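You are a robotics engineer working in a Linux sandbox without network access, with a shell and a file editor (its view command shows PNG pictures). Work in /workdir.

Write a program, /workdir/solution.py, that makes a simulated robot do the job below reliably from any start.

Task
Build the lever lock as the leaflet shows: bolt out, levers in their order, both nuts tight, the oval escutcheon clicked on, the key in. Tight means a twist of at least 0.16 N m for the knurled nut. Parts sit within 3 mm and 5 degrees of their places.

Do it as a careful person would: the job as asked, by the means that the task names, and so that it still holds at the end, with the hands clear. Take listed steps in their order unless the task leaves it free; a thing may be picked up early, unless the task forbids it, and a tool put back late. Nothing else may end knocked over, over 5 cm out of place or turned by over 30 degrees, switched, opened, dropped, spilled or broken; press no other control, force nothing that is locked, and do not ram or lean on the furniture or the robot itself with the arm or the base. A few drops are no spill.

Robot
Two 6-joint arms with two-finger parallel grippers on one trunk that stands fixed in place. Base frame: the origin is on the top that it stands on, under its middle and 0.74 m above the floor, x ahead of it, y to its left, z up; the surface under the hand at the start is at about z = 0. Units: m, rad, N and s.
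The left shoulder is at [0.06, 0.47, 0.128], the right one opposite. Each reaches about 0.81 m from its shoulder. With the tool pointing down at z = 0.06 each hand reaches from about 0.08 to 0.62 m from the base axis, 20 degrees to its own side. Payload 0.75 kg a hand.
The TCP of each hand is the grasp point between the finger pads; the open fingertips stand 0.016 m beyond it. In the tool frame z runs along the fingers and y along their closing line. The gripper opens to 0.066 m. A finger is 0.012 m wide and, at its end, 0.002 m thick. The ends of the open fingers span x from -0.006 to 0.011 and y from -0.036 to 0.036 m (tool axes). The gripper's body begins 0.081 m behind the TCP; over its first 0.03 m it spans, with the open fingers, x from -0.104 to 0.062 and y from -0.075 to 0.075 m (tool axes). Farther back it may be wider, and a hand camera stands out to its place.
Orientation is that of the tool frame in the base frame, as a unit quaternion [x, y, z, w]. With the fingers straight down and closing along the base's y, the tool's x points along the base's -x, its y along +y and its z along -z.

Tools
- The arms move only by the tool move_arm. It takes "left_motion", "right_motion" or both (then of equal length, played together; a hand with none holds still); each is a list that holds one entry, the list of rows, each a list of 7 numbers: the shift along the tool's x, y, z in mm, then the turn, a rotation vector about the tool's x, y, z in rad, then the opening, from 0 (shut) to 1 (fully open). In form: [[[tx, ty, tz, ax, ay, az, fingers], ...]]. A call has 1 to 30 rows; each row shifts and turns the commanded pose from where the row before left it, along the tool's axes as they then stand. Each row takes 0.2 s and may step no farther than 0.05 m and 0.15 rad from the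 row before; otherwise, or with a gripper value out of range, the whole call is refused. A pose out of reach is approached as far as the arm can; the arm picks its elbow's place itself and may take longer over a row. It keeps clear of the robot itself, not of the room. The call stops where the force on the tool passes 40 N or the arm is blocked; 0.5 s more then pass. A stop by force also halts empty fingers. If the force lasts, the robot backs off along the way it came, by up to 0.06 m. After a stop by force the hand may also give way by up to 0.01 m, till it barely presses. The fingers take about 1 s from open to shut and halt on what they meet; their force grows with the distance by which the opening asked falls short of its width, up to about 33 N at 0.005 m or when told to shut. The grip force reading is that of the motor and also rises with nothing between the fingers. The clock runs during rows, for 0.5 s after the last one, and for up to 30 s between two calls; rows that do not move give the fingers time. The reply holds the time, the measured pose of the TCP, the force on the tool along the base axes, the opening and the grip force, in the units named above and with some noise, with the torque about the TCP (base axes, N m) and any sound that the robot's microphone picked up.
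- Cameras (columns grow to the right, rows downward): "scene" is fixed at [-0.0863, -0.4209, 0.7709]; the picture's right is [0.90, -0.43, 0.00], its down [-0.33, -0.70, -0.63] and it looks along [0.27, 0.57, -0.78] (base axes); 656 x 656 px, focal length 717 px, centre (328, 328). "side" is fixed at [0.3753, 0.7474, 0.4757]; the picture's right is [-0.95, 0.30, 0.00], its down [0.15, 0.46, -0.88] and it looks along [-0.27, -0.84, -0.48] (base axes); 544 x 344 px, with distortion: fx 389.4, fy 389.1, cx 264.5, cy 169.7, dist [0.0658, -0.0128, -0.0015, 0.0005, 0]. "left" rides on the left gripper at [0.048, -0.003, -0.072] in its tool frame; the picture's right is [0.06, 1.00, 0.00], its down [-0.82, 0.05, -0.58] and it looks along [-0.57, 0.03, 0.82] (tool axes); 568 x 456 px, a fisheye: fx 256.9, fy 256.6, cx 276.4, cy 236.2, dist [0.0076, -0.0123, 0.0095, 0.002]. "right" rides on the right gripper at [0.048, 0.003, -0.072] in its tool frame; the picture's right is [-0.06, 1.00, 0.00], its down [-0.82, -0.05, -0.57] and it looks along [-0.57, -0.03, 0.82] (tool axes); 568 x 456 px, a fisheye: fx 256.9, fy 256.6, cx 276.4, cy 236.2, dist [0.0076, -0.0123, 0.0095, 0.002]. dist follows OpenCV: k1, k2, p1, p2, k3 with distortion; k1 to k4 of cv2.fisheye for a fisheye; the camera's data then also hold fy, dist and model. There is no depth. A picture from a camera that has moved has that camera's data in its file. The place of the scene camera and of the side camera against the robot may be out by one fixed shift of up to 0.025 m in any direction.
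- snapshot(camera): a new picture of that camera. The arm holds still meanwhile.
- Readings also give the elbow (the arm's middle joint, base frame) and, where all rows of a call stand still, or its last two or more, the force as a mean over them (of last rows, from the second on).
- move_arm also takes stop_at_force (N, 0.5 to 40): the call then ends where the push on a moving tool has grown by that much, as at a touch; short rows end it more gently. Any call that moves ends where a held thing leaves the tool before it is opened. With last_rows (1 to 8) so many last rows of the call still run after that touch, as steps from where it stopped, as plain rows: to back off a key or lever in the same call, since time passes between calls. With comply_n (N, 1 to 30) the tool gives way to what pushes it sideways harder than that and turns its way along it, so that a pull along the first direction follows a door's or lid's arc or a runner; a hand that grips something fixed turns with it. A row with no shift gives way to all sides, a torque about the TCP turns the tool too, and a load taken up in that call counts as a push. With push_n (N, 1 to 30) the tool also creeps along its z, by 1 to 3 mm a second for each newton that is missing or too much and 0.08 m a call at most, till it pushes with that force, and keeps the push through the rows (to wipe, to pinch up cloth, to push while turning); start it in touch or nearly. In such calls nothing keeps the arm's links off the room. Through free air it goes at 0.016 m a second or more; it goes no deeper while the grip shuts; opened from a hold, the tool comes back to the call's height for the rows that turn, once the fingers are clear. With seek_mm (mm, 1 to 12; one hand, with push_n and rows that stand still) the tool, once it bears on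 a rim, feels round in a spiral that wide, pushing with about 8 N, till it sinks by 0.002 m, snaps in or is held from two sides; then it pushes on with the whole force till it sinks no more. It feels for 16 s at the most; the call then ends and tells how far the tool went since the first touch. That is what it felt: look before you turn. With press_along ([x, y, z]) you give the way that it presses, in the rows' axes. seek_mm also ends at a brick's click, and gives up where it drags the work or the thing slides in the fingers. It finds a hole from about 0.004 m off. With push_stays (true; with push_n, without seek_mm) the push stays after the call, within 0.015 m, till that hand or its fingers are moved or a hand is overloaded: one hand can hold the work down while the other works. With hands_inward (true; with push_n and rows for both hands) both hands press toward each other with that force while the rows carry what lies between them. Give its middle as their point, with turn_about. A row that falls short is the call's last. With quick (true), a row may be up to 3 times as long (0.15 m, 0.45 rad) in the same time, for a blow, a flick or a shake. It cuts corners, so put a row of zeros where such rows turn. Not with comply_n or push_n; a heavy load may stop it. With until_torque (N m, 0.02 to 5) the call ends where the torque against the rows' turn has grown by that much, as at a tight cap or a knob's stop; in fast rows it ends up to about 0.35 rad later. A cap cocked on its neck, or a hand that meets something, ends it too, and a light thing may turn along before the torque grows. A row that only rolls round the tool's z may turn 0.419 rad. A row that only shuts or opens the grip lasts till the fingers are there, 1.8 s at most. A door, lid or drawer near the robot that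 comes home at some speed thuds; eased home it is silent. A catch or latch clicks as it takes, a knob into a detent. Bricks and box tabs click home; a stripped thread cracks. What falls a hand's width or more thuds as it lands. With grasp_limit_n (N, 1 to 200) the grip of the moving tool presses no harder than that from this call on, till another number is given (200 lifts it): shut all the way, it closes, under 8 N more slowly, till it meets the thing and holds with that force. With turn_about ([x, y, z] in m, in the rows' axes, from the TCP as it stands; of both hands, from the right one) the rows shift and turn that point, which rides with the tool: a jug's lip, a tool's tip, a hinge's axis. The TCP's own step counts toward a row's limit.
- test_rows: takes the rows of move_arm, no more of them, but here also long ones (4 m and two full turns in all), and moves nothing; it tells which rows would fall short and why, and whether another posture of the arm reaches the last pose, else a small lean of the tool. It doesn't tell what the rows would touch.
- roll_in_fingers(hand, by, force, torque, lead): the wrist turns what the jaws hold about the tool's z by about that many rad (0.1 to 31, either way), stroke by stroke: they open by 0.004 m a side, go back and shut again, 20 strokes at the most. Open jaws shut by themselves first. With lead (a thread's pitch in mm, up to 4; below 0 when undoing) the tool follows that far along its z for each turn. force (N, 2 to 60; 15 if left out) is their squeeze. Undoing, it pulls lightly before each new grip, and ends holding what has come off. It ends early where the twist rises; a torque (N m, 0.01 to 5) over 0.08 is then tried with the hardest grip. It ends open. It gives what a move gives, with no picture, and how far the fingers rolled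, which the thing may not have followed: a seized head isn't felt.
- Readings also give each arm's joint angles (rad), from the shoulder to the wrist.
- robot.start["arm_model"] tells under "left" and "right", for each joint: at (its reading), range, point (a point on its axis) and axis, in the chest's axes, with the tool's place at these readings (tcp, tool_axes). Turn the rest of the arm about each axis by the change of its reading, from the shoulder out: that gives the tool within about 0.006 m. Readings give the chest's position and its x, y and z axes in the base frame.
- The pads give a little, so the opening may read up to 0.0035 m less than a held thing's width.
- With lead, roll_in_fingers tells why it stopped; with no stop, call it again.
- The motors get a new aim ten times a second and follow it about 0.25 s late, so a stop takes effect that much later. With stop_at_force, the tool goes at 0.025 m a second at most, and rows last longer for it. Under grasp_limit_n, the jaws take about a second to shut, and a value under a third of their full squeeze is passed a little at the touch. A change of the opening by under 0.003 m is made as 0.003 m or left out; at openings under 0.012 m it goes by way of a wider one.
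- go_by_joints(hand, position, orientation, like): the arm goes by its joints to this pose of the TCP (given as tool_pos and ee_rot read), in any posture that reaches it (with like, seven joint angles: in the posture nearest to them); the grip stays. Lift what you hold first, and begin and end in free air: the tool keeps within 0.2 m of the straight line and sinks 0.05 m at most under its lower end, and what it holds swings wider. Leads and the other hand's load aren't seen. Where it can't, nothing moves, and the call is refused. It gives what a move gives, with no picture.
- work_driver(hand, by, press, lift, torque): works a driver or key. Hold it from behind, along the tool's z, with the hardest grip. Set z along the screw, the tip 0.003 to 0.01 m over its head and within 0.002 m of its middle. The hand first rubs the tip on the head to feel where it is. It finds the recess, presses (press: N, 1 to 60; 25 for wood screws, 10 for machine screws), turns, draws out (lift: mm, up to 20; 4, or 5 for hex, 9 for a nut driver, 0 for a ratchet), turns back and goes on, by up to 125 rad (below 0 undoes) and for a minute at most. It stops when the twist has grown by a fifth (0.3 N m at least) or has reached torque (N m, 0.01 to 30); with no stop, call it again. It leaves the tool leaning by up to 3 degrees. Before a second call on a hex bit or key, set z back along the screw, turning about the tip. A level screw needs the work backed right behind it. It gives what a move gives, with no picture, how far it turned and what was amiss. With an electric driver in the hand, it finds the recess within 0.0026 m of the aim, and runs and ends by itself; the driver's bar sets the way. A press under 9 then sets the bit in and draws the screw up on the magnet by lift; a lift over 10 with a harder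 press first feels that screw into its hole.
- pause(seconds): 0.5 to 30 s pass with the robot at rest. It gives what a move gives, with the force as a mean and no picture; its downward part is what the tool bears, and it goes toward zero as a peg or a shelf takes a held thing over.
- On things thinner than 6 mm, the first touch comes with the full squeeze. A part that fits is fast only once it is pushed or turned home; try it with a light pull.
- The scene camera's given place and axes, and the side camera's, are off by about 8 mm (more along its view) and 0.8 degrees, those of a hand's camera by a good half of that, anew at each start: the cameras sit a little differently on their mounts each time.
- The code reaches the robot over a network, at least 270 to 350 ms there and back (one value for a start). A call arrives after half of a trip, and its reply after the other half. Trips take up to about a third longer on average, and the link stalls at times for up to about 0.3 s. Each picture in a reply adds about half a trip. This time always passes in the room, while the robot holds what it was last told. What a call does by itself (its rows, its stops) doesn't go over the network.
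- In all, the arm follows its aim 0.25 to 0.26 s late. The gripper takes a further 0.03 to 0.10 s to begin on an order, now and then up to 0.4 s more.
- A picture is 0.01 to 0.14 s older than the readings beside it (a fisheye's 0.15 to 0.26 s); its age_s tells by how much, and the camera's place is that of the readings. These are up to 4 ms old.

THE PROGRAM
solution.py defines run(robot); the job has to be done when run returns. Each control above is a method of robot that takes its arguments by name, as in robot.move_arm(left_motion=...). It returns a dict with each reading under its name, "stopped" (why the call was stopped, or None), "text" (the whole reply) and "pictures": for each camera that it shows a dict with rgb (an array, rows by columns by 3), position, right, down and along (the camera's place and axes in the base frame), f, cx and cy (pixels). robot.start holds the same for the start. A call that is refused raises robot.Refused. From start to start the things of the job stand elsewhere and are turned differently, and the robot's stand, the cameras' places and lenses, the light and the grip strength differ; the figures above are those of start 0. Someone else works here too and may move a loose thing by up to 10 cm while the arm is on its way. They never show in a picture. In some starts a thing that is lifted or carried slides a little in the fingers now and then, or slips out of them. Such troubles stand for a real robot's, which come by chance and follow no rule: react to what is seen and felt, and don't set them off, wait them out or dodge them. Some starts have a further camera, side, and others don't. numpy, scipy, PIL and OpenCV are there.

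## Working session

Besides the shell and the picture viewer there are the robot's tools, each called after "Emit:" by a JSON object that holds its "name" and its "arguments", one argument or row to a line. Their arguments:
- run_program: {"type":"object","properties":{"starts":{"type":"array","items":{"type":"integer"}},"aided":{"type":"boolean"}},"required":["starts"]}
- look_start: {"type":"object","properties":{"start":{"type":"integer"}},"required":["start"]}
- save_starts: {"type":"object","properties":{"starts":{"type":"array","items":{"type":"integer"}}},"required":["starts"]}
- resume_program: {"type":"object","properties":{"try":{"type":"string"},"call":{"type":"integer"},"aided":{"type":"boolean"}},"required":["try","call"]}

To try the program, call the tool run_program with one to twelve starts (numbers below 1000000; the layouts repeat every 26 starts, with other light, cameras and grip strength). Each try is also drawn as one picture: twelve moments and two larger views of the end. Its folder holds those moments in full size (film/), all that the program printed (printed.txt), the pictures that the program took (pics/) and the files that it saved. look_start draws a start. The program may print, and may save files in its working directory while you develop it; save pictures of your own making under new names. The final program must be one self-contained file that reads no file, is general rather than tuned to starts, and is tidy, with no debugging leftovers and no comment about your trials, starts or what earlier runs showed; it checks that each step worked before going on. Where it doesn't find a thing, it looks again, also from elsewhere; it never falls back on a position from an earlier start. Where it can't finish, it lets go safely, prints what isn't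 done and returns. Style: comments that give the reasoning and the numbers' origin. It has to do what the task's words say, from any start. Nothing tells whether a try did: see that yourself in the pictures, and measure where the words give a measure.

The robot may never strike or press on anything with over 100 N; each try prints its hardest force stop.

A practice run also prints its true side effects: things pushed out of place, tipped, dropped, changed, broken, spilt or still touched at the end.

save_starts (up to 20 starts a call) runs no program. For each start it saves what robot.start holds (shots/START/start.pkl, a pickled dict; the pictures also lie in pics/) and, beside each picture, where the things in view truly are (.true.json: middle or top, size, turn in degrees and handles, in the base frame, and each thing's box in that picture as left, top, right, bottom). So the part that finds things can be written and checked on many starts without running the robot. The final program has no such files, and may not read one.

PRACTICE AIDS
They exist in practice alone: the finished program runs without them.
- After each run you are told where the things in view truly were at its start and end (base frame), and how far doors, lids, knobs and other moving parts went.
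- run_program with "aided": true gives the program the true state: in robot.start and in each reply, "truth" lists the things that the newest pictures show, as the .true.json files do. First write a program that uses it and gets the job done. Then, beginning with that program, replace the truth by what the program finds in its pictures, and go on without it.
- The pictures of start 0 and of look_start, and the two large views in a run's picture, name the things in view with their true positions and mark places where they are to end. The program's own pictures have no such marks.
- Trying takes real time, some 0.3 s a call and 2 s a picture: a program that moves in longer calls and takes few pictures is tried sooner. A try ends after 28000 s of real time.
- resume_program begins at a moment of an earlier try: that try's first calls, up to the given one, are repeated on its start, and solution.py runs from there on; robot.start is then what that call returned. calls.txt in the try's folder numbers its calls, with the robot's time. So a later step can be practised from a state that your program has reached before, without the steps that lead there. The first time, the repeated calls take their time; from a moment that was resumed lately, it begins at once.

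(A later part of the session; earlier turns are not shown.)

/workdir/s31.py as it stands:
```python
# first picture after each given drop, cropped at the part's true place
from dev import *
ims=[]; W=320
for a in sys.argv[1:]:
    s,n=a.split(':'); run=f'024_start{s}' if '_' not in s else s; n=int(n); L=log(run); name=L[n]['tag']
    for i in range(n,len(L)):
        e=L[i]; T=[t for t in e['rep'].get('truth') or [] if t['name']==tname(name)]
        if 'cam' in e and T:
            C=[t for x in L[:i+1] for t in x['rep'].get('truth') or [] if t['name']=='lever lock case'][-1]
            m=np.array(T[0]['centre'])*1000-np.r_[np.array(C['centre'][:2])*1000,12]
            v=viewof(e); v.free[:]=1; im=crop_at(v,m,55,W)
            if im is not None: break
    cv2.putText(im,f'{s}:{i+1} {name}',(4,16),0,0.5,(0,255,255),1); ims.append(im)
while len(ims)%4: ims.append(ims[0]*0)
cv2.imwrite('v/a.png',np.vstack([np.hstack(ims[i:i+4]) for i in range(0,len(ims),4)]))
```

```bash
cd /workdir && awk '/===== key/,0' runs/025_start118/notes.txt | grep -E 'examine|search|inspect|DROP' | sed -n '1,22p' | cut -c1-150; echo; awk '/===== key/,0' runs/025_start119/notes.txt | grep -E 'inspect key True|take|Trouble|grip 0|hand key|STOPPED|track|set_down' | sed -n '8,52p' | cut -c1-165; python3 s31.py 025_start110:266 025_start124:187 025_start118:229 025_start119:332 025_start119:62 025_start116:172 025_start126:318 025_start126:195
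```

```text
[229] DROP key [ -64.4 -233.    81. ] y0 t3
[235]   examine key at [ -65. -232.   60.] 1 [(0.27, 80), (0.24, 89), (0.06, 89), (0.04, 90)] | err [13.5 -2.9  6.6] yaw -19.0 tilt 81.0/90
[239]   examine key at [ -65. -232.   60.] 2 [(0.18, 90), (0.14, 81), (0.03, 90), (-0.11, 6)] | err [12.7 -2.7 11.1] yaw 160.1 tilt 90.1/90
[239] inspect key False [ -64.4 -233.4   42.1] y0 t3
[248]   examine key at [ -76. -250.   40.] 3 [(0.11, 72), (0.08, 81), (0.07, 82), (0.07, 6)] | err [ 48.  -35.9  27.1] yaw 172.7 tilt 72.0/90
[248]   examine key at [ -78. -214.    6.] 3 [(0.88, 89), (0.77, 81), (0.71, 14), (0.62, 80)] | err [ 1.  -0.4 10.6] yaw -178.2 tilt 90.0/90
[248] search key [-107.  -214.4   13.6] y-169 t90
[253]   examine key at [ -89. -211.   14.] 1 [(0.53, 88), (0.42, 90), (0.41, 90), (0.36, 57)] | err [ 1.4 -1.4  9.6] yaw -174.9 tilt 88.8/90
[256]   examine key at [ -89. -211.   14.] 2 [(0.3, 90), (0.29, 89), (0.25, 90), (0.22, 90)] | err [ 6.8  0.9 -1.4] yaw 90.5 tilt 90.2/90
[256] inspect key False [-107.  -214.4   13.6] y-169 t90
[256]   examine key at [ -76. -250.   40.] 3 [(0.11, 72), (0.08, 81), (0.07, 82), (0.07, 6)] | err [ 48.  -35.9  27.1] yaw 172.7 tilt 72.0/90
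[256]   examine key at [ -78. -214.    6.] 3 [(0.88, 89), (0.77, 81), (0.71, 14), (0.62, 80)] | err [ 1.  -0.4 10.6] yaw -178.2 tilt 90.0/90
[256]   examine key at [-124. -218.    6.] 3 [(0.95, 88), (0.93, 89), (0.83, 89), (0.81, 89)] | err [ 0.2 -0.3  1.9] yaw 93.7 tilt 88.9/90
[256]   examine key at [-166. -276.   -6.] 3 [(0.33, 55), (0.31, 89), (0.27, 89), (0.26, 89)] | err [-36.9 -33.3  27.6] yaw -123.1 tilt 55.4/90
[256]   examine key at [-142.  188.   -6.] 3 [(0.88, 81), (0.88, 89), (0.86, 90), (0.86, 81)] | err [-47.3 423.1   6.5] yaw -37.0 tilt 81.0/90
[256] search key [-155.3  209.1    9.5] y-26 t81
[258]   examine key at [-139.  201.   12.] 1 [(0.73, 84), (0.64, 90), (0.6, 80), (0.57, 89)] | err [-24.8 453.8   7.5] yaw -98.4 tilt 84.1/90
[258] inspect key True [-132.8  239.8   10.5] y-89 t81
[264]   examine key at [-133.  222.   12.] 1 [(1.04, 90), (0.84, 81), (0.78, 115), (0.65, 133)] | err [-27.8 457.4  10.7] yaw 78.9 tilt 90.0/90
[264] inspect key True [-135.8  243.4   13.7] y89 t90
[272]   examine key at [-136.  225.   14.] 1 [(0.94, 90), (0.88, 81), (0.66, 90), (0.63, 86)] | err [-18.2 455.9  11.2] yaw 78.8 tilt 90.0/90
[272] inspect key True [-126.2  241.9   14.2] y90 t90

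[354] inspect key True [-63.9 -86.4   2. ] y-136 t90
[354] take left 18.6 lean 37 [  0.    13.2   80.44  95.85  95.85 -47.27] 38 None 0.2s
[357]   track key 0.66 n193 d [-5.97  0.49  0.18  1.01  4.65 -0.06] | err [ 1.1  1.2 -0.5] yaw -79.6 tilt 90.2/90
[360]   track key 0.64 n190 d [ 4.02 -0.05  0.25 -0.03 -3.23 -0.11] | err [-0.3  0.2 -0.3] yaw -82.9 tilt 90.5/90
[365] grip 0 -> 0.0 25.6
[365] PRINT Trouble: the grip missed the key
[375] inspect key True [-76.  -56.5   2.1] y11 t90
[375] take left 15.2 lean 38 [ -0.    11.84  80.41  95.85  95.85 -47.27] 44 None 0.2s
[377]   track key 0.51 n195 d [ 0.59  0.04 -0.11  0.09 -0.49 -0.08] | err [-21.8  50.7  -0.4] yaw 65.5 tilt 90.1/90
[379]   track key 0.48 n190 d [ 1.21 -0.21  0.   -0.05 -1.14 -0.08] | err [-21.5  50.8  -0.5] yaw 64.4 tilt 89.9/90
[381] grip 0 -> 24.8 33.1
[383]   hand key 0.44 n171 SLID d [-0.31  0.01  0.1  -0.03 -0.46 -0.07] seat [-73.91 -21.92  16.68  90.91   7.57   6.87] | err [-19.2  51.6   0.8] yaw 77.8 tilt 91.1
[387]   hand key 0.38 n173 SLID d [ 0.   -0.61  0.41 -2.03 -1.17  2.88] seat [-3.07  4.09 51.28  0.4   3.16  0.29] | err [-12.7  -0.2 -54.8] yaw 2.3 tilt 3.2/158
[390]   hand key 0.40 n171 SLID d [-0.19 -1.04 -0.54 -3.38  0.84  4.35] seat [-7.06 -0.95 39.3  -0.56  5.59 -0.27] | err [-13.   -1.5 -54.9] yaw 1.7 tilt 5.6/161
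[393]   hand key 0.37 n170 SLID d [-0.21  0.07  0.02  0.26  0.72 -0.44] seat [ 0.81 -1.32 41.6  -0.94 -0.72  0.04] | err [ -6.7  -1.6 -56.4] yaw 2.0 tilt 1.2/167
[398]   hand key 0.39 n170 SLID d [-0.02 -0.05 -0.11 -0.39  0.35  0.9 ] seat [-1.7  -0.72 39.98 -0.35  0.97 -0.02] | err [ -8.   -0.5 -56. ] yaw 2.0 tilt 1.0/166
[400]   hand key 0.40 n174 SLID d [-0.11 -0.86 -0.34 -2.51  1.05  3.42] seat [-4.65 -0.54 40.22 -0.65  3.95 -0.13] | err [ -8.8  -1.1 -55.9] yaw 1.9 tilt 4.0/167
[405]   hand key 0.39 n178 SLID d [-0.   -0.94 -0.04 -3.35  0.42  4.84] seat [-5.48  0.46 40.27 -0.18  5.72  0.65] | err [ -7.3  -0.4 -56.9] yaw 2.7 tilt 5.7/171
[408]   hand key 0.37 n170 SLID d [ 0.5   0.09  0.26  0.45 -2.27 -1.84] seat [-0.09  5.92 38.24  2.96 -1.56 -0.  ] | err [ -1.2   2.7 -56.8] yaw 2.0 tilt 3.3/176
[410]   hand key 0.43 n156 SLID d [ 0.27  0.22  0.25  0.83 -1.03 -1.63] seat [ 0.6   1.28 29.23  1.29 -1.64 -0.3 ] | err [ -1.6   0.3 -56.8] yaw 2.7 tilt 2.1/175
[412]   hand key 0.48 n153 SLID d [ 0.18 -0.06  0.48 -0.54 -1.61  0.55] seat [-0.08  1.7  21.77  1.62  0.94  0.74] | err [ -4.4   0.5 -57.3] yaw 2.7 tilt 1.9/174
[414]   hand key 0.54 n106 SLID d [-0.04  0.37 -0.6   1.41  2.87 -0.95] seat [ 3.86 -5.24  1.79 -2.99 -1.63  0.05] | err [ -2.3  -3.1 -56.3] yaw 2.1 tilt 3.4/174
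[416]   hand key 0.42 n174 SLID d [-0.05 -0.62  0.09 -1.98 -1.44  1.87] seat [ 0.18 -2.48 39.94 -1.45  0.91  0.02] | err [ -3.2  -2.4 -56.1] yaw 2.0 tilt 1.7/174
[416] PRINT Trouble: the key cannot be seated as it is held
[418]   hand key 0.42 n177 SLID d [ 0.06 -0.12  0.3  -0.51 -0.73  0.57] seat [-2.12 -1.77 40.78 -0.55  1.71 -0.18] | err [ -3.9  -2.4 -56.2] yaw 2.8 tilt 1.8/174
[418] -- set_down
[422]   hand key 0.45 n172 SLID d [ 0.    0.01 -0.27  0.32  1.34 -0.5 ] seat [-82.19  -9.25  11.32  88.97   0.02  -0.77] | err [-1.5 55.8 -0.9] yaw 47.0 tilt 89.0/92
[429] inspect key True [-66.5 -74.4   2.5] y82 t90
[429] take right 0.9 lean 0 [  0.   -14.05  73.15 -69.28  69.28  69.28] 44 [  31.96 -315.     -9.35  -52.38  -90.73   90.73] 7.3s
[434]   track key 0.52 n199 d [ 7.19  0.61 -0.25  0.93 -6.47 -0.14] | err [26.3 27.  -0.3] yaw 174.3 tilt 89.1/90
[436]   track key 0.51 n198 d [ 2.13 -0.27 -0.29  0.86 -1.69  0.05] | err [26.7 27.9  0.6] yaw 176.2 tilt 89.1/90
[441] grip 0 -> 0.0 25.4
[441] PRINT Trouble: the grip missed the key
[448] inspect key True [-92.3 -80.2   2.6] y-169 t90
[448] take left 16.7 lean 38 [  0.    13.23  80.38  95.85  95.85 -47.27] 38 None 0.1s
[451]   track key 0.70 n195 d [-1.27 -0.75  0.43  0.16  0.99  0.  ] | err [ 0.1  0.2 -0.5] yaw -83.3 tilt 90.5/90
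[453]   track key 0.65 n191 d [ 2.65 -0.38 -0.   -0.3  -2.16  0.  ] | err [-0.9  0.1 -0.6] yaw -85.5 tilt 90.4/90
[458] grip 0 -> 26.7 33.3
[460]   hand key 0.65 n178 SLID d [-1.06  0.04  0.08 -0.02  1.34  0.07] seat [ -75.78 -127.45   13.47   -1.13 -120.5  -123.65] | err [-1.1  0.4 -1.3] yaw -82.8 tilt 
[464]   hand key 0.60 n174 SLID d [ 0.11  0.02 -0.24 -0.   -1.17 -0.15] seat [-0.3   1.13 44.22  0.85  0.06 -0.12] | err [-0.3 -0.5 -0.8] yaw 1.9 tilt 0.9/0
[469]   hand key 0.58 n174 SLID d [-0.27  0.    0.06  0.04  0.56 -0.02] seat [ 0.99  0.29 40.5  -0.33 -0.35  0.03] | err [-0.3 -1.5 -0.5] yaw 2.0 tilt 0.5/0
[473]   hand key 0.62 n175 SLID d [ 0.19 -0.02 -0.07 -0.02 -0.27 -0.1 ] seat [-0.36  0.25 40.97  0.2  -0.03 -0.24] | err [-0.4 -0.9 -1. ] yaw 1.8 tilt 0.2/0
[475]   hand key 0.63 n166 SLID d [-0.73 -0.14 -0.51 -0.15  1.82  0.92] seat [ 0.29 -0.3  27.71 -1.33  0.82  0.61] | err [-0.1 -1.3 -1.3] yaw 0.6 tilt 1.6/2
[477]   hand key 0.61 n160 SLID d [-0.06 -0.05 -0.27 -0.17  0.67  0.47] seat [-0.3  -0.07 20.27 -0.44  0.87  0.43] | err [-0.7 -0.7 -1.7] yaw 0.4 tilt 1.0/2
[478] STOPPED move_arm stopped in row 5 (left hand): the held thing left the tool; the commanded pose is now the measured one
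```

View /workdir/v/a.png

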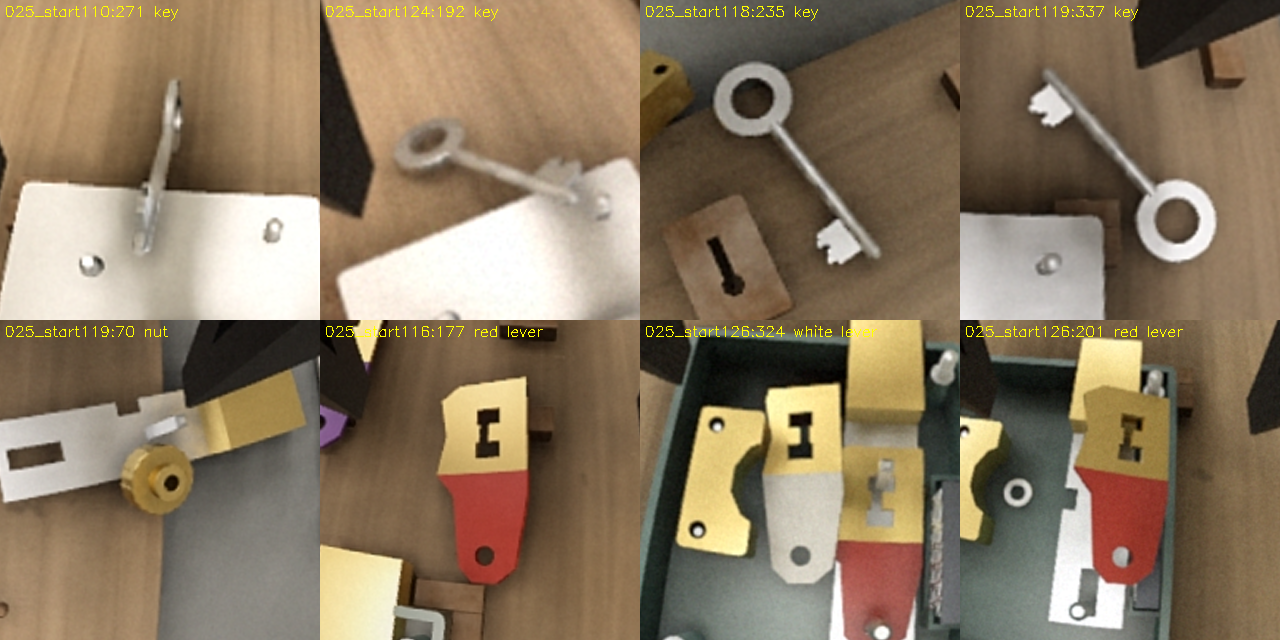

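```bash
cd /workdir; wc -l src/*.py; cat src/h_search.py
```

```text
   222 src/a_geometry.py
   222 src/b_view.py
    57 src/c_chain.py
   110 src/d_fingers.py
   240 src/e_parts.py
   211 src/f_arm.py
    80 src/g_relief.py
   243 src/h_search.py
   146 src/j_scene.py
   206 src/k_planning.py
   115 src/l_finding.py
   260 src/m_handling.py
   140 src/n_steps.py
   103 src/z_log.py
  2355 total

# --------------------------------------------------------------------------------------
# Searching: what stands out from the bare board and table, and which part lies there how
# --------------------------------------------------------------------------------------

def beyond_board(points):
    x, y = points[..., 0], points[..., 1]
    return np.maximum.reduce([BOARD[0] - x, x - BOARD[1], BOARD[2] - y, y - BOARD[3]])


# Places all over the work area, 2 mm apart, at half the height of a part that lies there.
SPOTS = grid(np.arange(-240, 290, 2.0), np.arange(-440, 380, 2.0), [6]).reshape(410, 265, 3)
SPOTS[..., 2] += TABLE * (beyond_board(SPOTS) > 0)

# Colours as logarithms of brightness, red / green and green / blue, against the grey table:
# the usual value and its spread, as measured in hand pictures under many lights.
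WOOD, GLARE = np.array([0, 0.15, 0.18]), np.array([0.55, 0, -0.04])
PAINT, GREY = (0.6, 0.2, 0.17), (0.35, 0.2, 0.17)
COLOURS = {"red": ((0.1, 0.62, 0.02), PAINT), "white": (GLARE, GREY), "blue": ((0.03, -0.3, -0.44), PAINT),
           "black": ((-0.4, 0.03, 0), GREY), "green": ((-0.08, -0.52, 0.38), PAINT), "purple": ((0.1, 0.34, -0.53), PAINT),
           "steel": ((0.3, 0, -0.04), (0.7, 0.1, 0.12)), "blued": ((-0.25, 0, -0.07), (0.7, 0.08, 0.09)),
           "brass": ((-0.05, 0.15, 0.48), (0.5, 0.12, 0.16))}


def likeness(colour, name):
    """From 0 to 1. Glare washes a paint out in part, and brass altogether."""
    usual, spread = COLOURS[name]
    return np.max([(1 - 0.6 * wash) * np.exp(-(((colour - usual - wash * (GLARE - usual)) / spread) ** 2).sum(-1))
                   for wash in ((0, 0.33, 0.66, 1) if name == "brass" else (0, 0.3))], axis=0)


def silhouette(view, things):
    covered = np.zeros_like(view.free)
    for shape, T in things:
        for prism in shape.prisms:
            pixels = np.round(16 * np.clip(view.project(carry(T, prism.corners)), -999, 1999)).astype(np.int32)
            n = len(pixels) // 2
            for face in [pixels[n:]] + [pixels[[i, (i + 1) % n, (i + 1) % n + n, i + n]] for i in range(n)]:
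                cv2.fillPoly(covered, [face], 1, shift=4)
    return covered


class Foreground:
    """For each pixel of a view: its colour, how much it stands out from the bare ground
    (0 to 1), and whether it shows a place at which a loose part could be."""

    def __init__(self, view, ground):
        height, width = view.free.shape
        pixels = grid(np.arange(width), np.arange(height), [0]).reshape(height, width, 3)[..., :2]
        upper, lower = (view.on_level(pixels, z) for z in (0, TABLE))
        board = beyond_board(upper) < 0
        near = (view.free > 0) & (np.linalg.norm(lower - view.eye, axis=2) < 2.2 * (view.eye[2] - TABLE))
        self.open = near.copy()
        for z in (TABLE + 1, 0, 15, 30, 50, 70, 95, 120, 150):
            cells = np.clip(view.on_level(pixels, z)[..., :2] - Relief.CORNER, 0, (859, 1239)).astype(int)
            self.open &= (ground[cells[..., 1], cells[..., 0]] < z) | (board & (z < 0))
        light = np.log(view.smoothed + 8)
        colour = np.dstack([light.mean(2), light[..., 0] - light[..., 1], light[..., 1] - light[..., 2]])
        surfaces = [(self.open & board, WOOD), (self.open & ~board & (beyond_board(lower) > 0), 0 * WOOD)]
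        most, own = max(surfaces, key=lambda surface: surface[0].sum())
        self.colour = colour = colour - (np.median(colour[most], axis=0) - own).astype(np.float32)
        differences, wide = [], (int(560 / view.eye[2] ** 0.5),) * 2
        for surface, bare in surfaces:
            bare = np.median(colour[surface], axis=0) if surface.sum() > 3000 else bare
            # Shadows are soft, so the bare ground's colour is the local mean of what is like it.
            for limits in ((0.5, 0.08, 0.12), (0.2, 0.05, 0.07), (0.12, 0.04, 0.05)):
                like = (surface & (np.abs(colour - bare) < limits).all(2))[..., None].astype(np.float32)
                total, count = (cv2.blur(cv2.blur(image, wide), wide) for image in (colour * like, like))
                bare = (total + 0.01 * bare) / (count[..., None] + 0.01)
            off = (colour - bare) / (0.25, 0.05, 0.06)
            off[..., 0] = np.maximum(off[..., 0], -0.55 * off[..., 0])      # darker may be a shadow
            differences.append((off ** 2).sum(2))
        # Along the board's edge, either ground will do, and so will the wood of its dark side.
        side = (((colour - WOOD) / (1.5, 0.1, 0.12)) ** 2).sum(2) + 9 * (colour[..., 0] > WOOD[0] + 0.15)
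        edge = (beyond_board(upper) > -4) & (np.minimum(beyond_board(upper), beyond_board(lower)) < 4)
        difference = np.where(edge, np.minimum.reduce([*differences, side]), np.where(board, *differences))
        self.stands_out = (difference ** 2 / (difference ** 2 + 1)).astype(np.float32)
        # The board's own edges would speak for any long, thin part, so they are not counted.
        self.view = copy.copy(view)
        self.view.free, self.view.maps = view.free.copy(), {}
        for z, level in ((0, upper), (TABLE, lower)):
            self.view.free[(np.abs(beyond_board(level)) < (view.eye[2] - z) / 130) & ((z == 0) | ~board)] = 0


def top_view(foregrounds, things):
    """The foregrounds laid together over SPOTS, without the things that are known: how much
    each spot stands out, and its colour."""
    total, colour, count = 0, 0, 1e-3
    for foreground in foregrounds:
        view = foreground.view
        unknown = (foreground.open & (widen(silhouette(view, things), 2) == 0)).astype(np.float32)
        pixels = view.project(SPOTS)
        weight = view.sample(unknown, pixels) * unit(view.eye - SPOTS)[..., 2] ** 3
        total = total + weight * view.sample(foreground.stands_out, pixels)
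        colour = colour + weight[..., None] * view.sample(foreground.colour, pixels)
        count = count + weight
    return total / (count + 0.05), colour / count[..., None]


def find_leaflet(views):
    """The middle and direction of the leaflet's foot. Of all places for it, this is the one at
    which its white margin is the most brighter than what lies just outside."""
    def contrast(poses, inner, outer):
        total = 0
        for view in views:
            light = np.log(view.smoothed.min(2) + 8)
            a, b = (view.project(np.array([carry(T, points) for T in poses])) for points in (inner, outer))
            total = total + (np.clip(view.sample(light, a) - view.sample(light, b), -0.4, 0.4)
                             * view.is_free(a) * view.is_free(b)).sum(1)
        return total

    def placed(x, y, yaw):
        return shift(x, y, TABLE) @ turn(Z, yaw)

    slope = unit((LEAFLET[0], 0, LEAFLET[2]))
    foot = grid([0], np.arange(-150, 151, 10), [0])
    feet = grid(np.arange(130, 290, 2), [0], np.arange(-15, 15.1, 0.75))
    x, _, yaw = feet[contrast([placed(*place) for place in feet], foot + 4 * slope, foot - 4 * X).argmax()]
    sides = np.array([up * slope + side * LEAFLET[1] / 2 * Y for up in range(5, 100, 5) for side in (1, -1)])
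    inward = -np.sign(sides * Y)
    feet = [(*carry(placed(x, 0, yaw), along * Y)[:2], yaw) for along in range(-130, 131, 2)]
    return feet[contrast([placed(*place) for place in feet], sides + 4 * inward, sides - 4 * inward).argmax()]


def candidates(part, stands_out, colour, count):
    """The spots that look most like the part's mark."""
    size = np.clip(np.ptp(part.shape.corners[:, :2], axis=0).min() / 6, 2.5, 12)
    merit = cv2.GaussianBlur((stands_out * likeness(colour, part.colour)).astype(np.float32), (0, 0), size)
    merit -= 0.5 * cv2.GaussianBlur(merit, (0, 0), 3 * size)
    peaks = np.argwhere((merit == widen(merit, 9)) & (merit > 0.04))
    spots = [SPOTS[i, j] for i, j in sorted(peaks, key=lambda peak: -merit[tuple(peak)])[:count]]
    # Standing in its holder, the key is too thin and too tall to show in a view from the top.
    return [np.r_[HOLDER, 40.0]] * (part.name == "key") + spots


def postures(part, spot, relief):
    """The ways in which the part may lie at the spot, in groups of (how far it may be tilted from
    them, poses): flat in each of its rests, or leaning on the board's edge."""
    at_edge = abs(beyond_board(spot)) < np.ptp(part.shape.corners, axis=0).max() / 2 + 5
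    edge = np.cross(Z, [beyond_board(spot + way) - beyond_board(spot) for way in (X, Y, Z)])
    levels = relief.under(spot + grid([-12, 0, 12], [-12, 0, 12], [0]), 2)
    levels = {*levels[levels < 42], *((0.0, TABLE) if at_edge else ())} or {TABLE}      # higher is the robot
    for rest in part.rests[part.name == "key":]:        # the key cannot stand on its tip
        turns = [turn(Z, yaw) @ rest for yaw in range(0, 360 // (len(part.alike) if abs(rest[2, 2]) > 0.95 else 1), 10)]
        for level in levels:
            yield 1, [part.lying(turned, spot, level) for turned in turns]
        if at_edge:
            yield 6, [part.lying(turn(edge, lean) @ turned, spot, TABLE) for turned in turns for lean in (9, 20, 31)]


def leanings(part, T, relief):
    """Poses like that one in which the part leans, whichever way, on what is under it."""
    middle = pose(carry(T, part.shape.middle))
    return [relief.lowered(part.shape, middle @ turn(turn(Z, way)[:3, 0], lean) @ turn(Z, yaw) @ inverse(middle) @ T)
            for way, lean, yaw in grid(range(0, 360, 45), (10, 22, 35, 50, 65), (-10, 0, 10))]


def in_holder(part, T):
    return part.name == "key" and T is not None and np.linalg.norm(T[:2, 3] - HOLDER) < 10 and tilt_of(T) < 10


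def unrest(part, T, relief):
    """By how many mm the part would be sunk into what is under it, or hang in the air."""
    points = carry(T, part.shape.skin)
    clear = points[:, 2] - relief.under(points, 2)
    sunk, hanging = (relief.under(points, -2) - points[:, 2]).max(), clear.min()
    if tilt_of(part.nearest_rest(T)) > 6:
        # A leaning part has to touch something higher up, too.
        hanging = max(hanging, clear[points[:, 2] - clear > points[:, 2].min() + 2].min(initial=6))
    return max(sunk - 1, 0) + max(hanging - 1, 0)


def own_colour(part, T, foregrounds, things):
    """How much the mark of a part at that pose shows its colour (0 to 1); 0.3 if it is not in view."""
    heights = np.clip((0.5, part.shape.corners[:, 2].max()), part.mark[2] - 10, part.mark[2] + 10)
    mark = carry(T, grid(*(middle + np.arange(-6, 7, 2) for middle in part.mark[:2]), np.linspace(*heights, 4)))
    values = [np.full(4, 0.3)]
    for foreground in foregrounds:
        view, pixels = foreground.view, foreground.view.project(mark)
        own = view.sample(silhouette(view, [(part.shape, T)]) * foreground.open, pixels, cv2.INTER_NEAREST) > 0
        values.append(likeness(view.sample(foreground.colour, pixels)[own & ~view.hidden(mark, things, 5)], part.colour))
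    return np.concatenate(values).mean()


def rate(part, found, foregrounds, relief, things):
    """Rates a fit by its edges, by how much more its silhouette stands out than a narrow ring
    round it, by the colour at its mark, by stray edges on its plain faces, and by whether the
    part could rest like that. A part rates 0.65 to 1.2, an empty place below 0.45."""
    inside, outside, strays = [], [], [np.zeros(40)]
    for foreground in foregrounds:
        view = foreground.view
        own = silhouette(view, [(part.shape, found.pose)])
        ring = (widen(own, 5) > widen(own, 1)) & (silhouette(view, things) == 0)
        inside.append(foreground.stands_out[(own > 0) & foreground.open])
        outside.append(foreground.stands_out[ring & foreground.open])
        index, pixels, _, _ = view.outline(part.shape, found.pose)
        pixels, drawn = np.round(pixels).astype(np.int32), 1 - own
        drawn[pixels[:, 1], pixels[:, 0]] = 1
        if part.shape.painted[index].any():     # what painted lines enclose may be patterned
            cv2.fillConvexPoly(drawn, cv2.convexHull(pixels[part.shape.painted[index]]), 1)
        strays.append(view.edge_maps(0).max(0)[(widen(drawn, 3) == 0) & (view.free > 0)] / 255)
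    inside, outside, stray = (sum(map(np.sum, values)) / max(sum(map(len, values)), 1) for values in (inside, outside, strays))
    # An empty seat can show the same edges as a filled one, so there the colour counts double.
    seated, colour = part.is_seated(found.pose, part.pinned), own_colour(part, found.pose, foregrounds, things)
    found.rating = found.support + 0.5 * (inside - outside - stray) - (4 if seated else 2) * max(0.25 - colour, 0)
    if not seated and not in_holder(part, found.pose):
        found.rating -= 0.04 * unrest(part, found.pose, relief)
    return found


def examine(part, spot, foregrounds, relief, things, hints):
    """Rated fits of the part at the spot, best first. `hints` are poses at which it was seen."""
    around = spot + grid([-20, 0, 20], [-20, 0, 20], [0])
    clear = [(f.view.sample(np.float32(f.open), f.view.project(around)).mean() ** 3 / np.linalg.norm(f.view.eye - spot) ** 2, f)
             for f in foregrounds]
    best = max(quality for quality, _ in clear)
    foregrounds = [f for quality, f in sorted(clear, key=lambda item: -item[0])[:3] if quality >= 0.15 * best]
    views = [f.view for f in foregrounds]
    things = [(shape, T) for shape, T in things if np.linalg.norm(carry(T, shape.corners) - spot, axis=1).min() < 100]

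    def rated(T, tilt):
        cov = doubt((4, 4, 1 + 0.3 * tilt, tilt, tilt, 6), pose(part.shape.middle, T[:3, :3].T))
        return rate(part, fit(part.shape, T, views, cov, (5, 4, 3, 2, 1.5), others=things), foregrounds, relief, things)

    def best_of(groups, radius):
        guesses = []
        for tilt, poses in groups:
            slid = [slide(views[:2], part.shape, T, radius) for T in poses]
            slid = [(score - 0.02 * unrest(part, T, relief), T, tilt) for score, T in slid]
            guesses += sorted(slid, key=lambda guess: -guess[0])[:3]
        return [rated(T, tilt) for _, T, tilt in sorted(guesses, key=lambda guess: -guess[0])[:12]]

    fits = best_of(postures(part, spot, relief), np.clip(np.ptp(part.shape.corners, axis=0)[:2].min() / 4 + 9, 12, 24))
    if part.name == "key" and np.linalg.norm(spot[:2] - HOLDER) < 15:       # the holder's slot takes it one way only
        fits.append(rated(shift(*HOLDER), 1.5))
    if part.upset:
        likeliest = []
        for T in hints + [found.pose for found in sorted(fits, key=lambda found: -found.support)]:
            if all(max(part.apart(T, other)) > 15 for other in likeliest):
                likeliest.append(T)
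        hints = hints + [part.seat] * int(np.linalg.norm((carry(part.seat, part.mark) - spot)[:2]) < 15)
        fits += [rated(T, 6) for T in hints] + best_of([(6, leanings(part, T, relief)) for T in likeliest[:3]], 12)
    return sorted(fits, key=lambda found: -found.rating)
```

```bash
cd /workdir; cat src/l_finding.py src/j_scene.py
```

```text
# --------------------------------------------------------------------------------------
# Finding the parts
# --------------------------------------------------------------------------------------

# From these places (x, y, pitch), 180 mm up, the hand cameras cover the board and its surroundings.
LOOKOUTS = {"right": [(110, -195, 0), (130, -310, 0), (-60, -250, 10)],
            "left": [(140, -10, 0), (140, 170, 0), (-60, 160, 8)]}
PLAUSIBLE = 0.5                     # the least rating at which a part is taken to be there


def look_from(scene, arm, tool):
    """A list with the picture from that pose; an empty one if the hand has no way there."""
    arm.fingers = WIDEST
    try:
        scene.travel(arm, tool)
    except NoWay:
        return []
    return [scene.look(arm)]


def overlook(scene, arm, offset=(0, 0, 0)):
    """Pictures from the arm's lookouts, all shifted by the offset."""
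    views = []
    for x, y, pitch in LOOKOUTS[arm.hand]:
        tool = shift(*offset) @ downward(x, y, 180, 0, pitch)
        if strain(arm, tool, 0) < np.inf and scene.relief(planning=True).rise(tool, (WIDEST,), 9) < -8:
            views += look_from(scene, arm, tool)
    return views


def looks(scene, spot, height):
    """Yields pictures of the spot from that high over it, each from another side."""
    relief, sides = scene.relief(planning=True), []
    for arm in scene.arms:
        options = []
        for yaw, pitch in grid(range(-180, 180, 30), (0, 15, 30), [0])[:, :2]:
            # The camera stands 40 mm aside, as flat metal glares when it is seen from straight above.
            tool = pose(spot) @ downward(0, 0, 0, yaw, pitch) @ shift(-8, 0, -height)
            cost = strain(arm, tool, 20)
            if cost < 6 and relief.rise(tool, (WIDEST,), 9) < -8:
                options.append((cost + pitch / 15 + abs(arm.solve(tool, opening=WIDEST)[5] - arm.q[5]), yaw, tool))
        for _, yaw, tool in sorted(options, key=lambda option: option[0]):
            if all(abs(wrap(yaw - side)) > 75 for side in sides):
                sides.append(yaw)
                yield from look_from(scene, arm, tool)


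def search(scene, part, foregrounds, empty=()):
    """Gives the part the likeliest pose in the foregrounds away from the `empty` spots, or none.
    Places at which known things lie are tried last: it may have fallen on one of them."""
    part.pose, best = None, PLAUSIBLE
    relief, things = scene.relief(), scene.things()
    for known in (things, []):
        for spot in candidates(part, *top_view(foregrounds, known), 6):
            for found in examine(part, spot, foregrounds, relief, things, [])[:1]:
                middle = carry(found.pose, part.shape.middle)
                if found.rating > best and all(np.linalg.norm(middle - other) > 12 for other in empty):
                    part.pose, best = part.levelled(found.pose), found.rating
            if best > (PLAUSIBLE if part.name == "key" else 0.9):
                break
        if part.pose is not None:
            return


def survey(scene):
    """Finds the case, the leaflet and, roughly, all parts. Those that are the most distinct come
    first, so that they are not taken for others."""
    views = []
    for arm in (scene.right, scene.left):
        views += [scene.find_case(arm)] + overlook(scene, arm)
    scene.leaflet = find_leaflet(views)
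    foregrounds = [Foreground(view, scene.ground()) for view in views]
    order = ("cap", "lever", "bolt", "escutcheon", "block", "nut", "key", "comb")
    for part in sorted(scene.parts, key=lambda part: order.index(part.name.split()[-1])):
        search(scene, part, foregrounds)


def inspect(scene, part):
    """Looks closely at where the part is thought to be, from more sides till it is clear how it
    lies. Tells whether it is there."""
    spot, foregrounds, best = carry(part.pose, part.mark), [], None
    for view in itertools.islice(looks(scene, part.middle, 62), 3):
        foregrounds.append(Foreground(view, scene.ground()))
        best, *others = examine(part, spot, foregrounds, scene.relief(part), scene.things(part), [part.pose])
        rival = max((other.rating for other in others if part.apart(other.pose, best.pose)[1] > 30), default=0)
        if best.rating > max(rival + 0.1, PLAUSIBLE + 0.1) or (best.rating < PLAUSIBLE and len(foregrounds) > 1):
            break
    if best is None or best.rating < PLAUSIBLE:
        return False
    part.pose = part.levelled(best.pose)
    return True


def find(scene, part):
    """Makes sure where the part is: by a close look at where it was seen last, else by pictures
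    of all round there, else by pictures of the whole table, taken from new places each time."""
    empty = [] if part.pose is None else [part.middle]
    if empty and inspect(scene, part):
        return
    for offset in [None] * len(empty) + [(0, 0, -20), (-35, 40, 0), (30, -45, 20)]:
        if offset is None:
            views = list(itertools.islice(looks(scene, empty[0], 150), 3))
        else:
            views, empty = [view for arm in (scene.right, scene.left) for view in overlook(scene, arm, offset)], []
        foregrounds = [Foreground(view, scene.ground()) for view in views]
        for _ in range(3 if views else 0):
            search(scene, part, foregrounds, empty)
            if part.pose is None:
                break
            if in_holder(part, part.pose) or inspect(scene, part):
                return
            empty.append(part.middle)
    part.pose = None
    raise Trouble("the %s was not found" % part.name)

# --------------------------------------------------------------------------------------
# The scene: what is known of the table, and how the hand cameras keep it up to date
# --------------------------------------------------------------------------------------

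# Hand poses in the base frame from which the case is looked for, and at which a hand waits.
STATIONS = {"left": [(260, 130, 200, 0), (300, 200, 230, -50), (230, 60, 250, 0)],
            "right": [(270, -180, 220, 90), (220, -130, 240, 70), (330, -130, 240, 110)]}
PARKS = {"left": (320, 430, 200), "right": (320, -430, 200)}

# The robot's own pole and shoulders, as round steps: place in the base frame, radius, height.
STANDS = [((0, 0), 52, 45), ((0, 0), 33, 92), ((0, 0), 20, 900),
          *(((60, y), radius, height) for y in (470, -470) for radius, height in [(112, -4), (66, 70), (45, 170)])]


def downward(x, y, z, yaw=0, pitch=0):
    return shift(x, y, z) @ turn(Z, yaw) @ turn(Y, pitch) @ DOWN


class Scene:
    def __init__(self, robot):
        self.robot = robot
        self.arms = self.left, self.right = Arm(robot, "left"), Arm(robot, "right")
        self.parts = kit()
        self.fixtures = Shape(fixture_prisms())
        self.world = Shape(fixture_prisms() + board_prisms())
        self.leaflet = None         # its foot's middle and direction
        self.parked = set()

    def loose(self, but=None):
        return [(part.shape, part.pose) for part in self.parts if part.pose is not None and part is not but]

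    def things(self, but=None):
        """All that may hide a part."""
        return [(self.fixtures, np.eye(4))] + self.loose(but)

    def ground(self):
        """The heights of the table, of the robot's pole and shoulders, and of the leaflet."""
        ground = np.full(Relief.CELLS.shape[:2], TABLE, np.float32)
        base = np.average([arm.state[:2] for arm in self.arms], 0, [1 / np.diag(arm.cov)[:2] ** 2 for arm in self.arms])
        for place, radius, height in STANDS:
            cv2.circle(ground, tuple(int(c) for c in base + place - Relief.CORNER), radius, height, -1)
        if self.leaflet is not None:
            x, y, yaw = self.leaflet
            behind, along = ((Relief.CELLS - (x, y)) @ turn(Z, yaw)[:2, :2]).transpose(2, 0, 1)
            height = np.minimum((behind + 2) / LEAFLET[0], 1) * LEAFLET[2] * (np.abs(along) < LEAFLET[1] / 2 + 8)
            ground = np.maximum(ground, TABLE + height)
        return ground.astype(np.float32)

    def relief(self, but=None, planning=False):
        """Plans keep a wider berth, so that they still hold when things are seen a little differently."""
        return Relief(self.ground(), [(self.world, np.eye(4))] + self.loose(but), 12 if planning else 5)

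    def park(self, arm):
        if arm not in self.parked:
            target = pose(arm.state[:3]) @ downward(*PARKS[arm.hand])
            if arm.mount is None:   # it starts high above everything
                arm.reach(target)
            else:
                self.move(arm, target)
            self.parked.add(arm)

    def use(self, arm):
        """Only one hand at a time is over the board."""
        self.park(self.right if arm is self.left else self.left)
        self.parked.discard(arm)

    def move(self, arm, target):
        self.carry_along(arm)
        load = carry(inverse(arm.hold), arm.held.shape.points[::3]) if arm.held else ()
        path = route(arm, target, self.relief(arm.held), load)
        if path is None:
            raise NoWay("no clear way for the %s hand" % arm.hand)
        if not arm.follow(path):
            raise Trouble("the %s hand was stopped on its way" % arm.hand)

    def travel(self, arm, target):
        self.use(arm)
        self.move(arm, target)

    def find_case(self, arm):
        """First bearings for an arm: its fingers tell how its camera sits, the case where it is."""
        self.use(arm)
        best = 0
        for station in STATIONS[arm.hand]:
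            arm.reach(pose(arm.state[:3]) @ downward(*station))
            view = arm.snapshot()
            fingers = find_fingers(view, arm.chain.forward(arm.q), arm.opening)
            if fingers.support > best:
                best, arm.mount = fingers.support, inverse(fingers.pose) @ view.pose
            if best < 0.85 and station != STATIONS[arm.hand][-1]:
                continue
            # The case is the one large blue-green thing on the table.
            spots = grid(np.arange(50, 480, 4), np.arange(-250, 400, 4), [24]).reshape(-1, 108, 3) + arm.state[:3]
            pixels = arm.place(view).project(spots)
            red, green, _ = view.sample(view.smoothed, pixels).transpose(2, 0, 1)
            teal = np.clip((green - red) / (green + red + 20), -0.1, 0.2) * view.is_free(pixels)
            teal = cv2.blur(teal, (23, 29)) - cv2.blur(teal, (41, 47))
            arm.state[:2] -= spots.reshape(-1, 3)[teal.argmax(), :2]
            view.pose = arm.tool @ arm.mount
            case = Shape(case_prisms())
            guesses = sweep(view, case, [shift(z=z) @ turn(Z, a) for z in (-15, 0, 15) for a in range(-8, 9, 2)], 36, 3)
            cov = arm.doubts()[1]
            found = max((fit(self.world, T @ shift(*nudge), [view], cov, (8, 6, 4, 3, 2, 1.5), np.eye(4))
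                         for _, T in guesses for nudge in ((0, 0), (3, 3), (-3, -3))), key=lambda f: f.support)
            if found.support > 0.55:
                arm.learn(view, found)
                return view
        raise Trouble("the case was not found")

    def look(self, arm):
        """A picture from where the hand is; the case and the board in it tell where that is."""
        view = arm.place(arm.snapshot())
        self.carry_along(arm)
        others, cov = [(part.cover, part.pose) for part in self.parts if part.pose is not None], arm.doubts()[1]
        found = fit(self.world, np.eye(4), [view], cov, (6, 4, 3, 2, 1.5), others=others)
        if found.support < 0.7 and found.count > 40:
            # The board can slide, and a fit can lock on to the wrong side of a wall: look farther afield.
            starts = sweep(view, self.world, [shift(z=z) for z in (-4, 0, 4)], 16, others=others, keep=3)
            wide = arm.doubts(UPSET)[1]
            rival = max((fit(self.world, T, [view], wide, prior=np.eye(4), others=others) for _, T in starts),
                        key=lambda f: f.support, default=found)
            if rival.support > max(found.support + 0.04, 0.46) + 6 / found.count:
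                arm.cov, found = arm.cov + UPSET, rival
        if found.support > 0.4 + 4 / max(found.count, 1):
            arm.learn(view, found)
            self.carry_along(arm)
        return view

    def carry_along(self, arm):
        if arm.held:
            arm.held.pose = arm.tool @ inverse(arm.hold)

    def track(self, part, views, guess, sigmas, radius=12):
        """Fits a part near where it is expected; `sigmas` tell how near, in the world's axes."""
        others, middle = self.things(part), pose(part.shape.middle)
        cov = doubt(sigmas, middle @ pose(axes=guess[:3, :3].T))
        turns = [guess @ middle @ turn(guess[2, :3], a * sigmas[5]) @ inverse(middle) for a in (-1, 0, 1)]
        starts = [guess] + [T for _, T in sweep(views[-1], part.shape, turns, radius, others=others, keep=2)]
        return max((fit(part.shape, T, views, cov, prior=guess, others=others) for T in starts), key=lambda f: f.support)

    def fix(self, part):
        """Makes a seated part one of the fixed things by which the hands take their bearings."""
        prisms = [prism.moved(part.seat) for prism in part.shape.prisms]
        self.fixtures, self.world = Shape(self.fixtures.prisms + prisms), Shape(self.world.prisms + prisms)
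        part.pose = None
```

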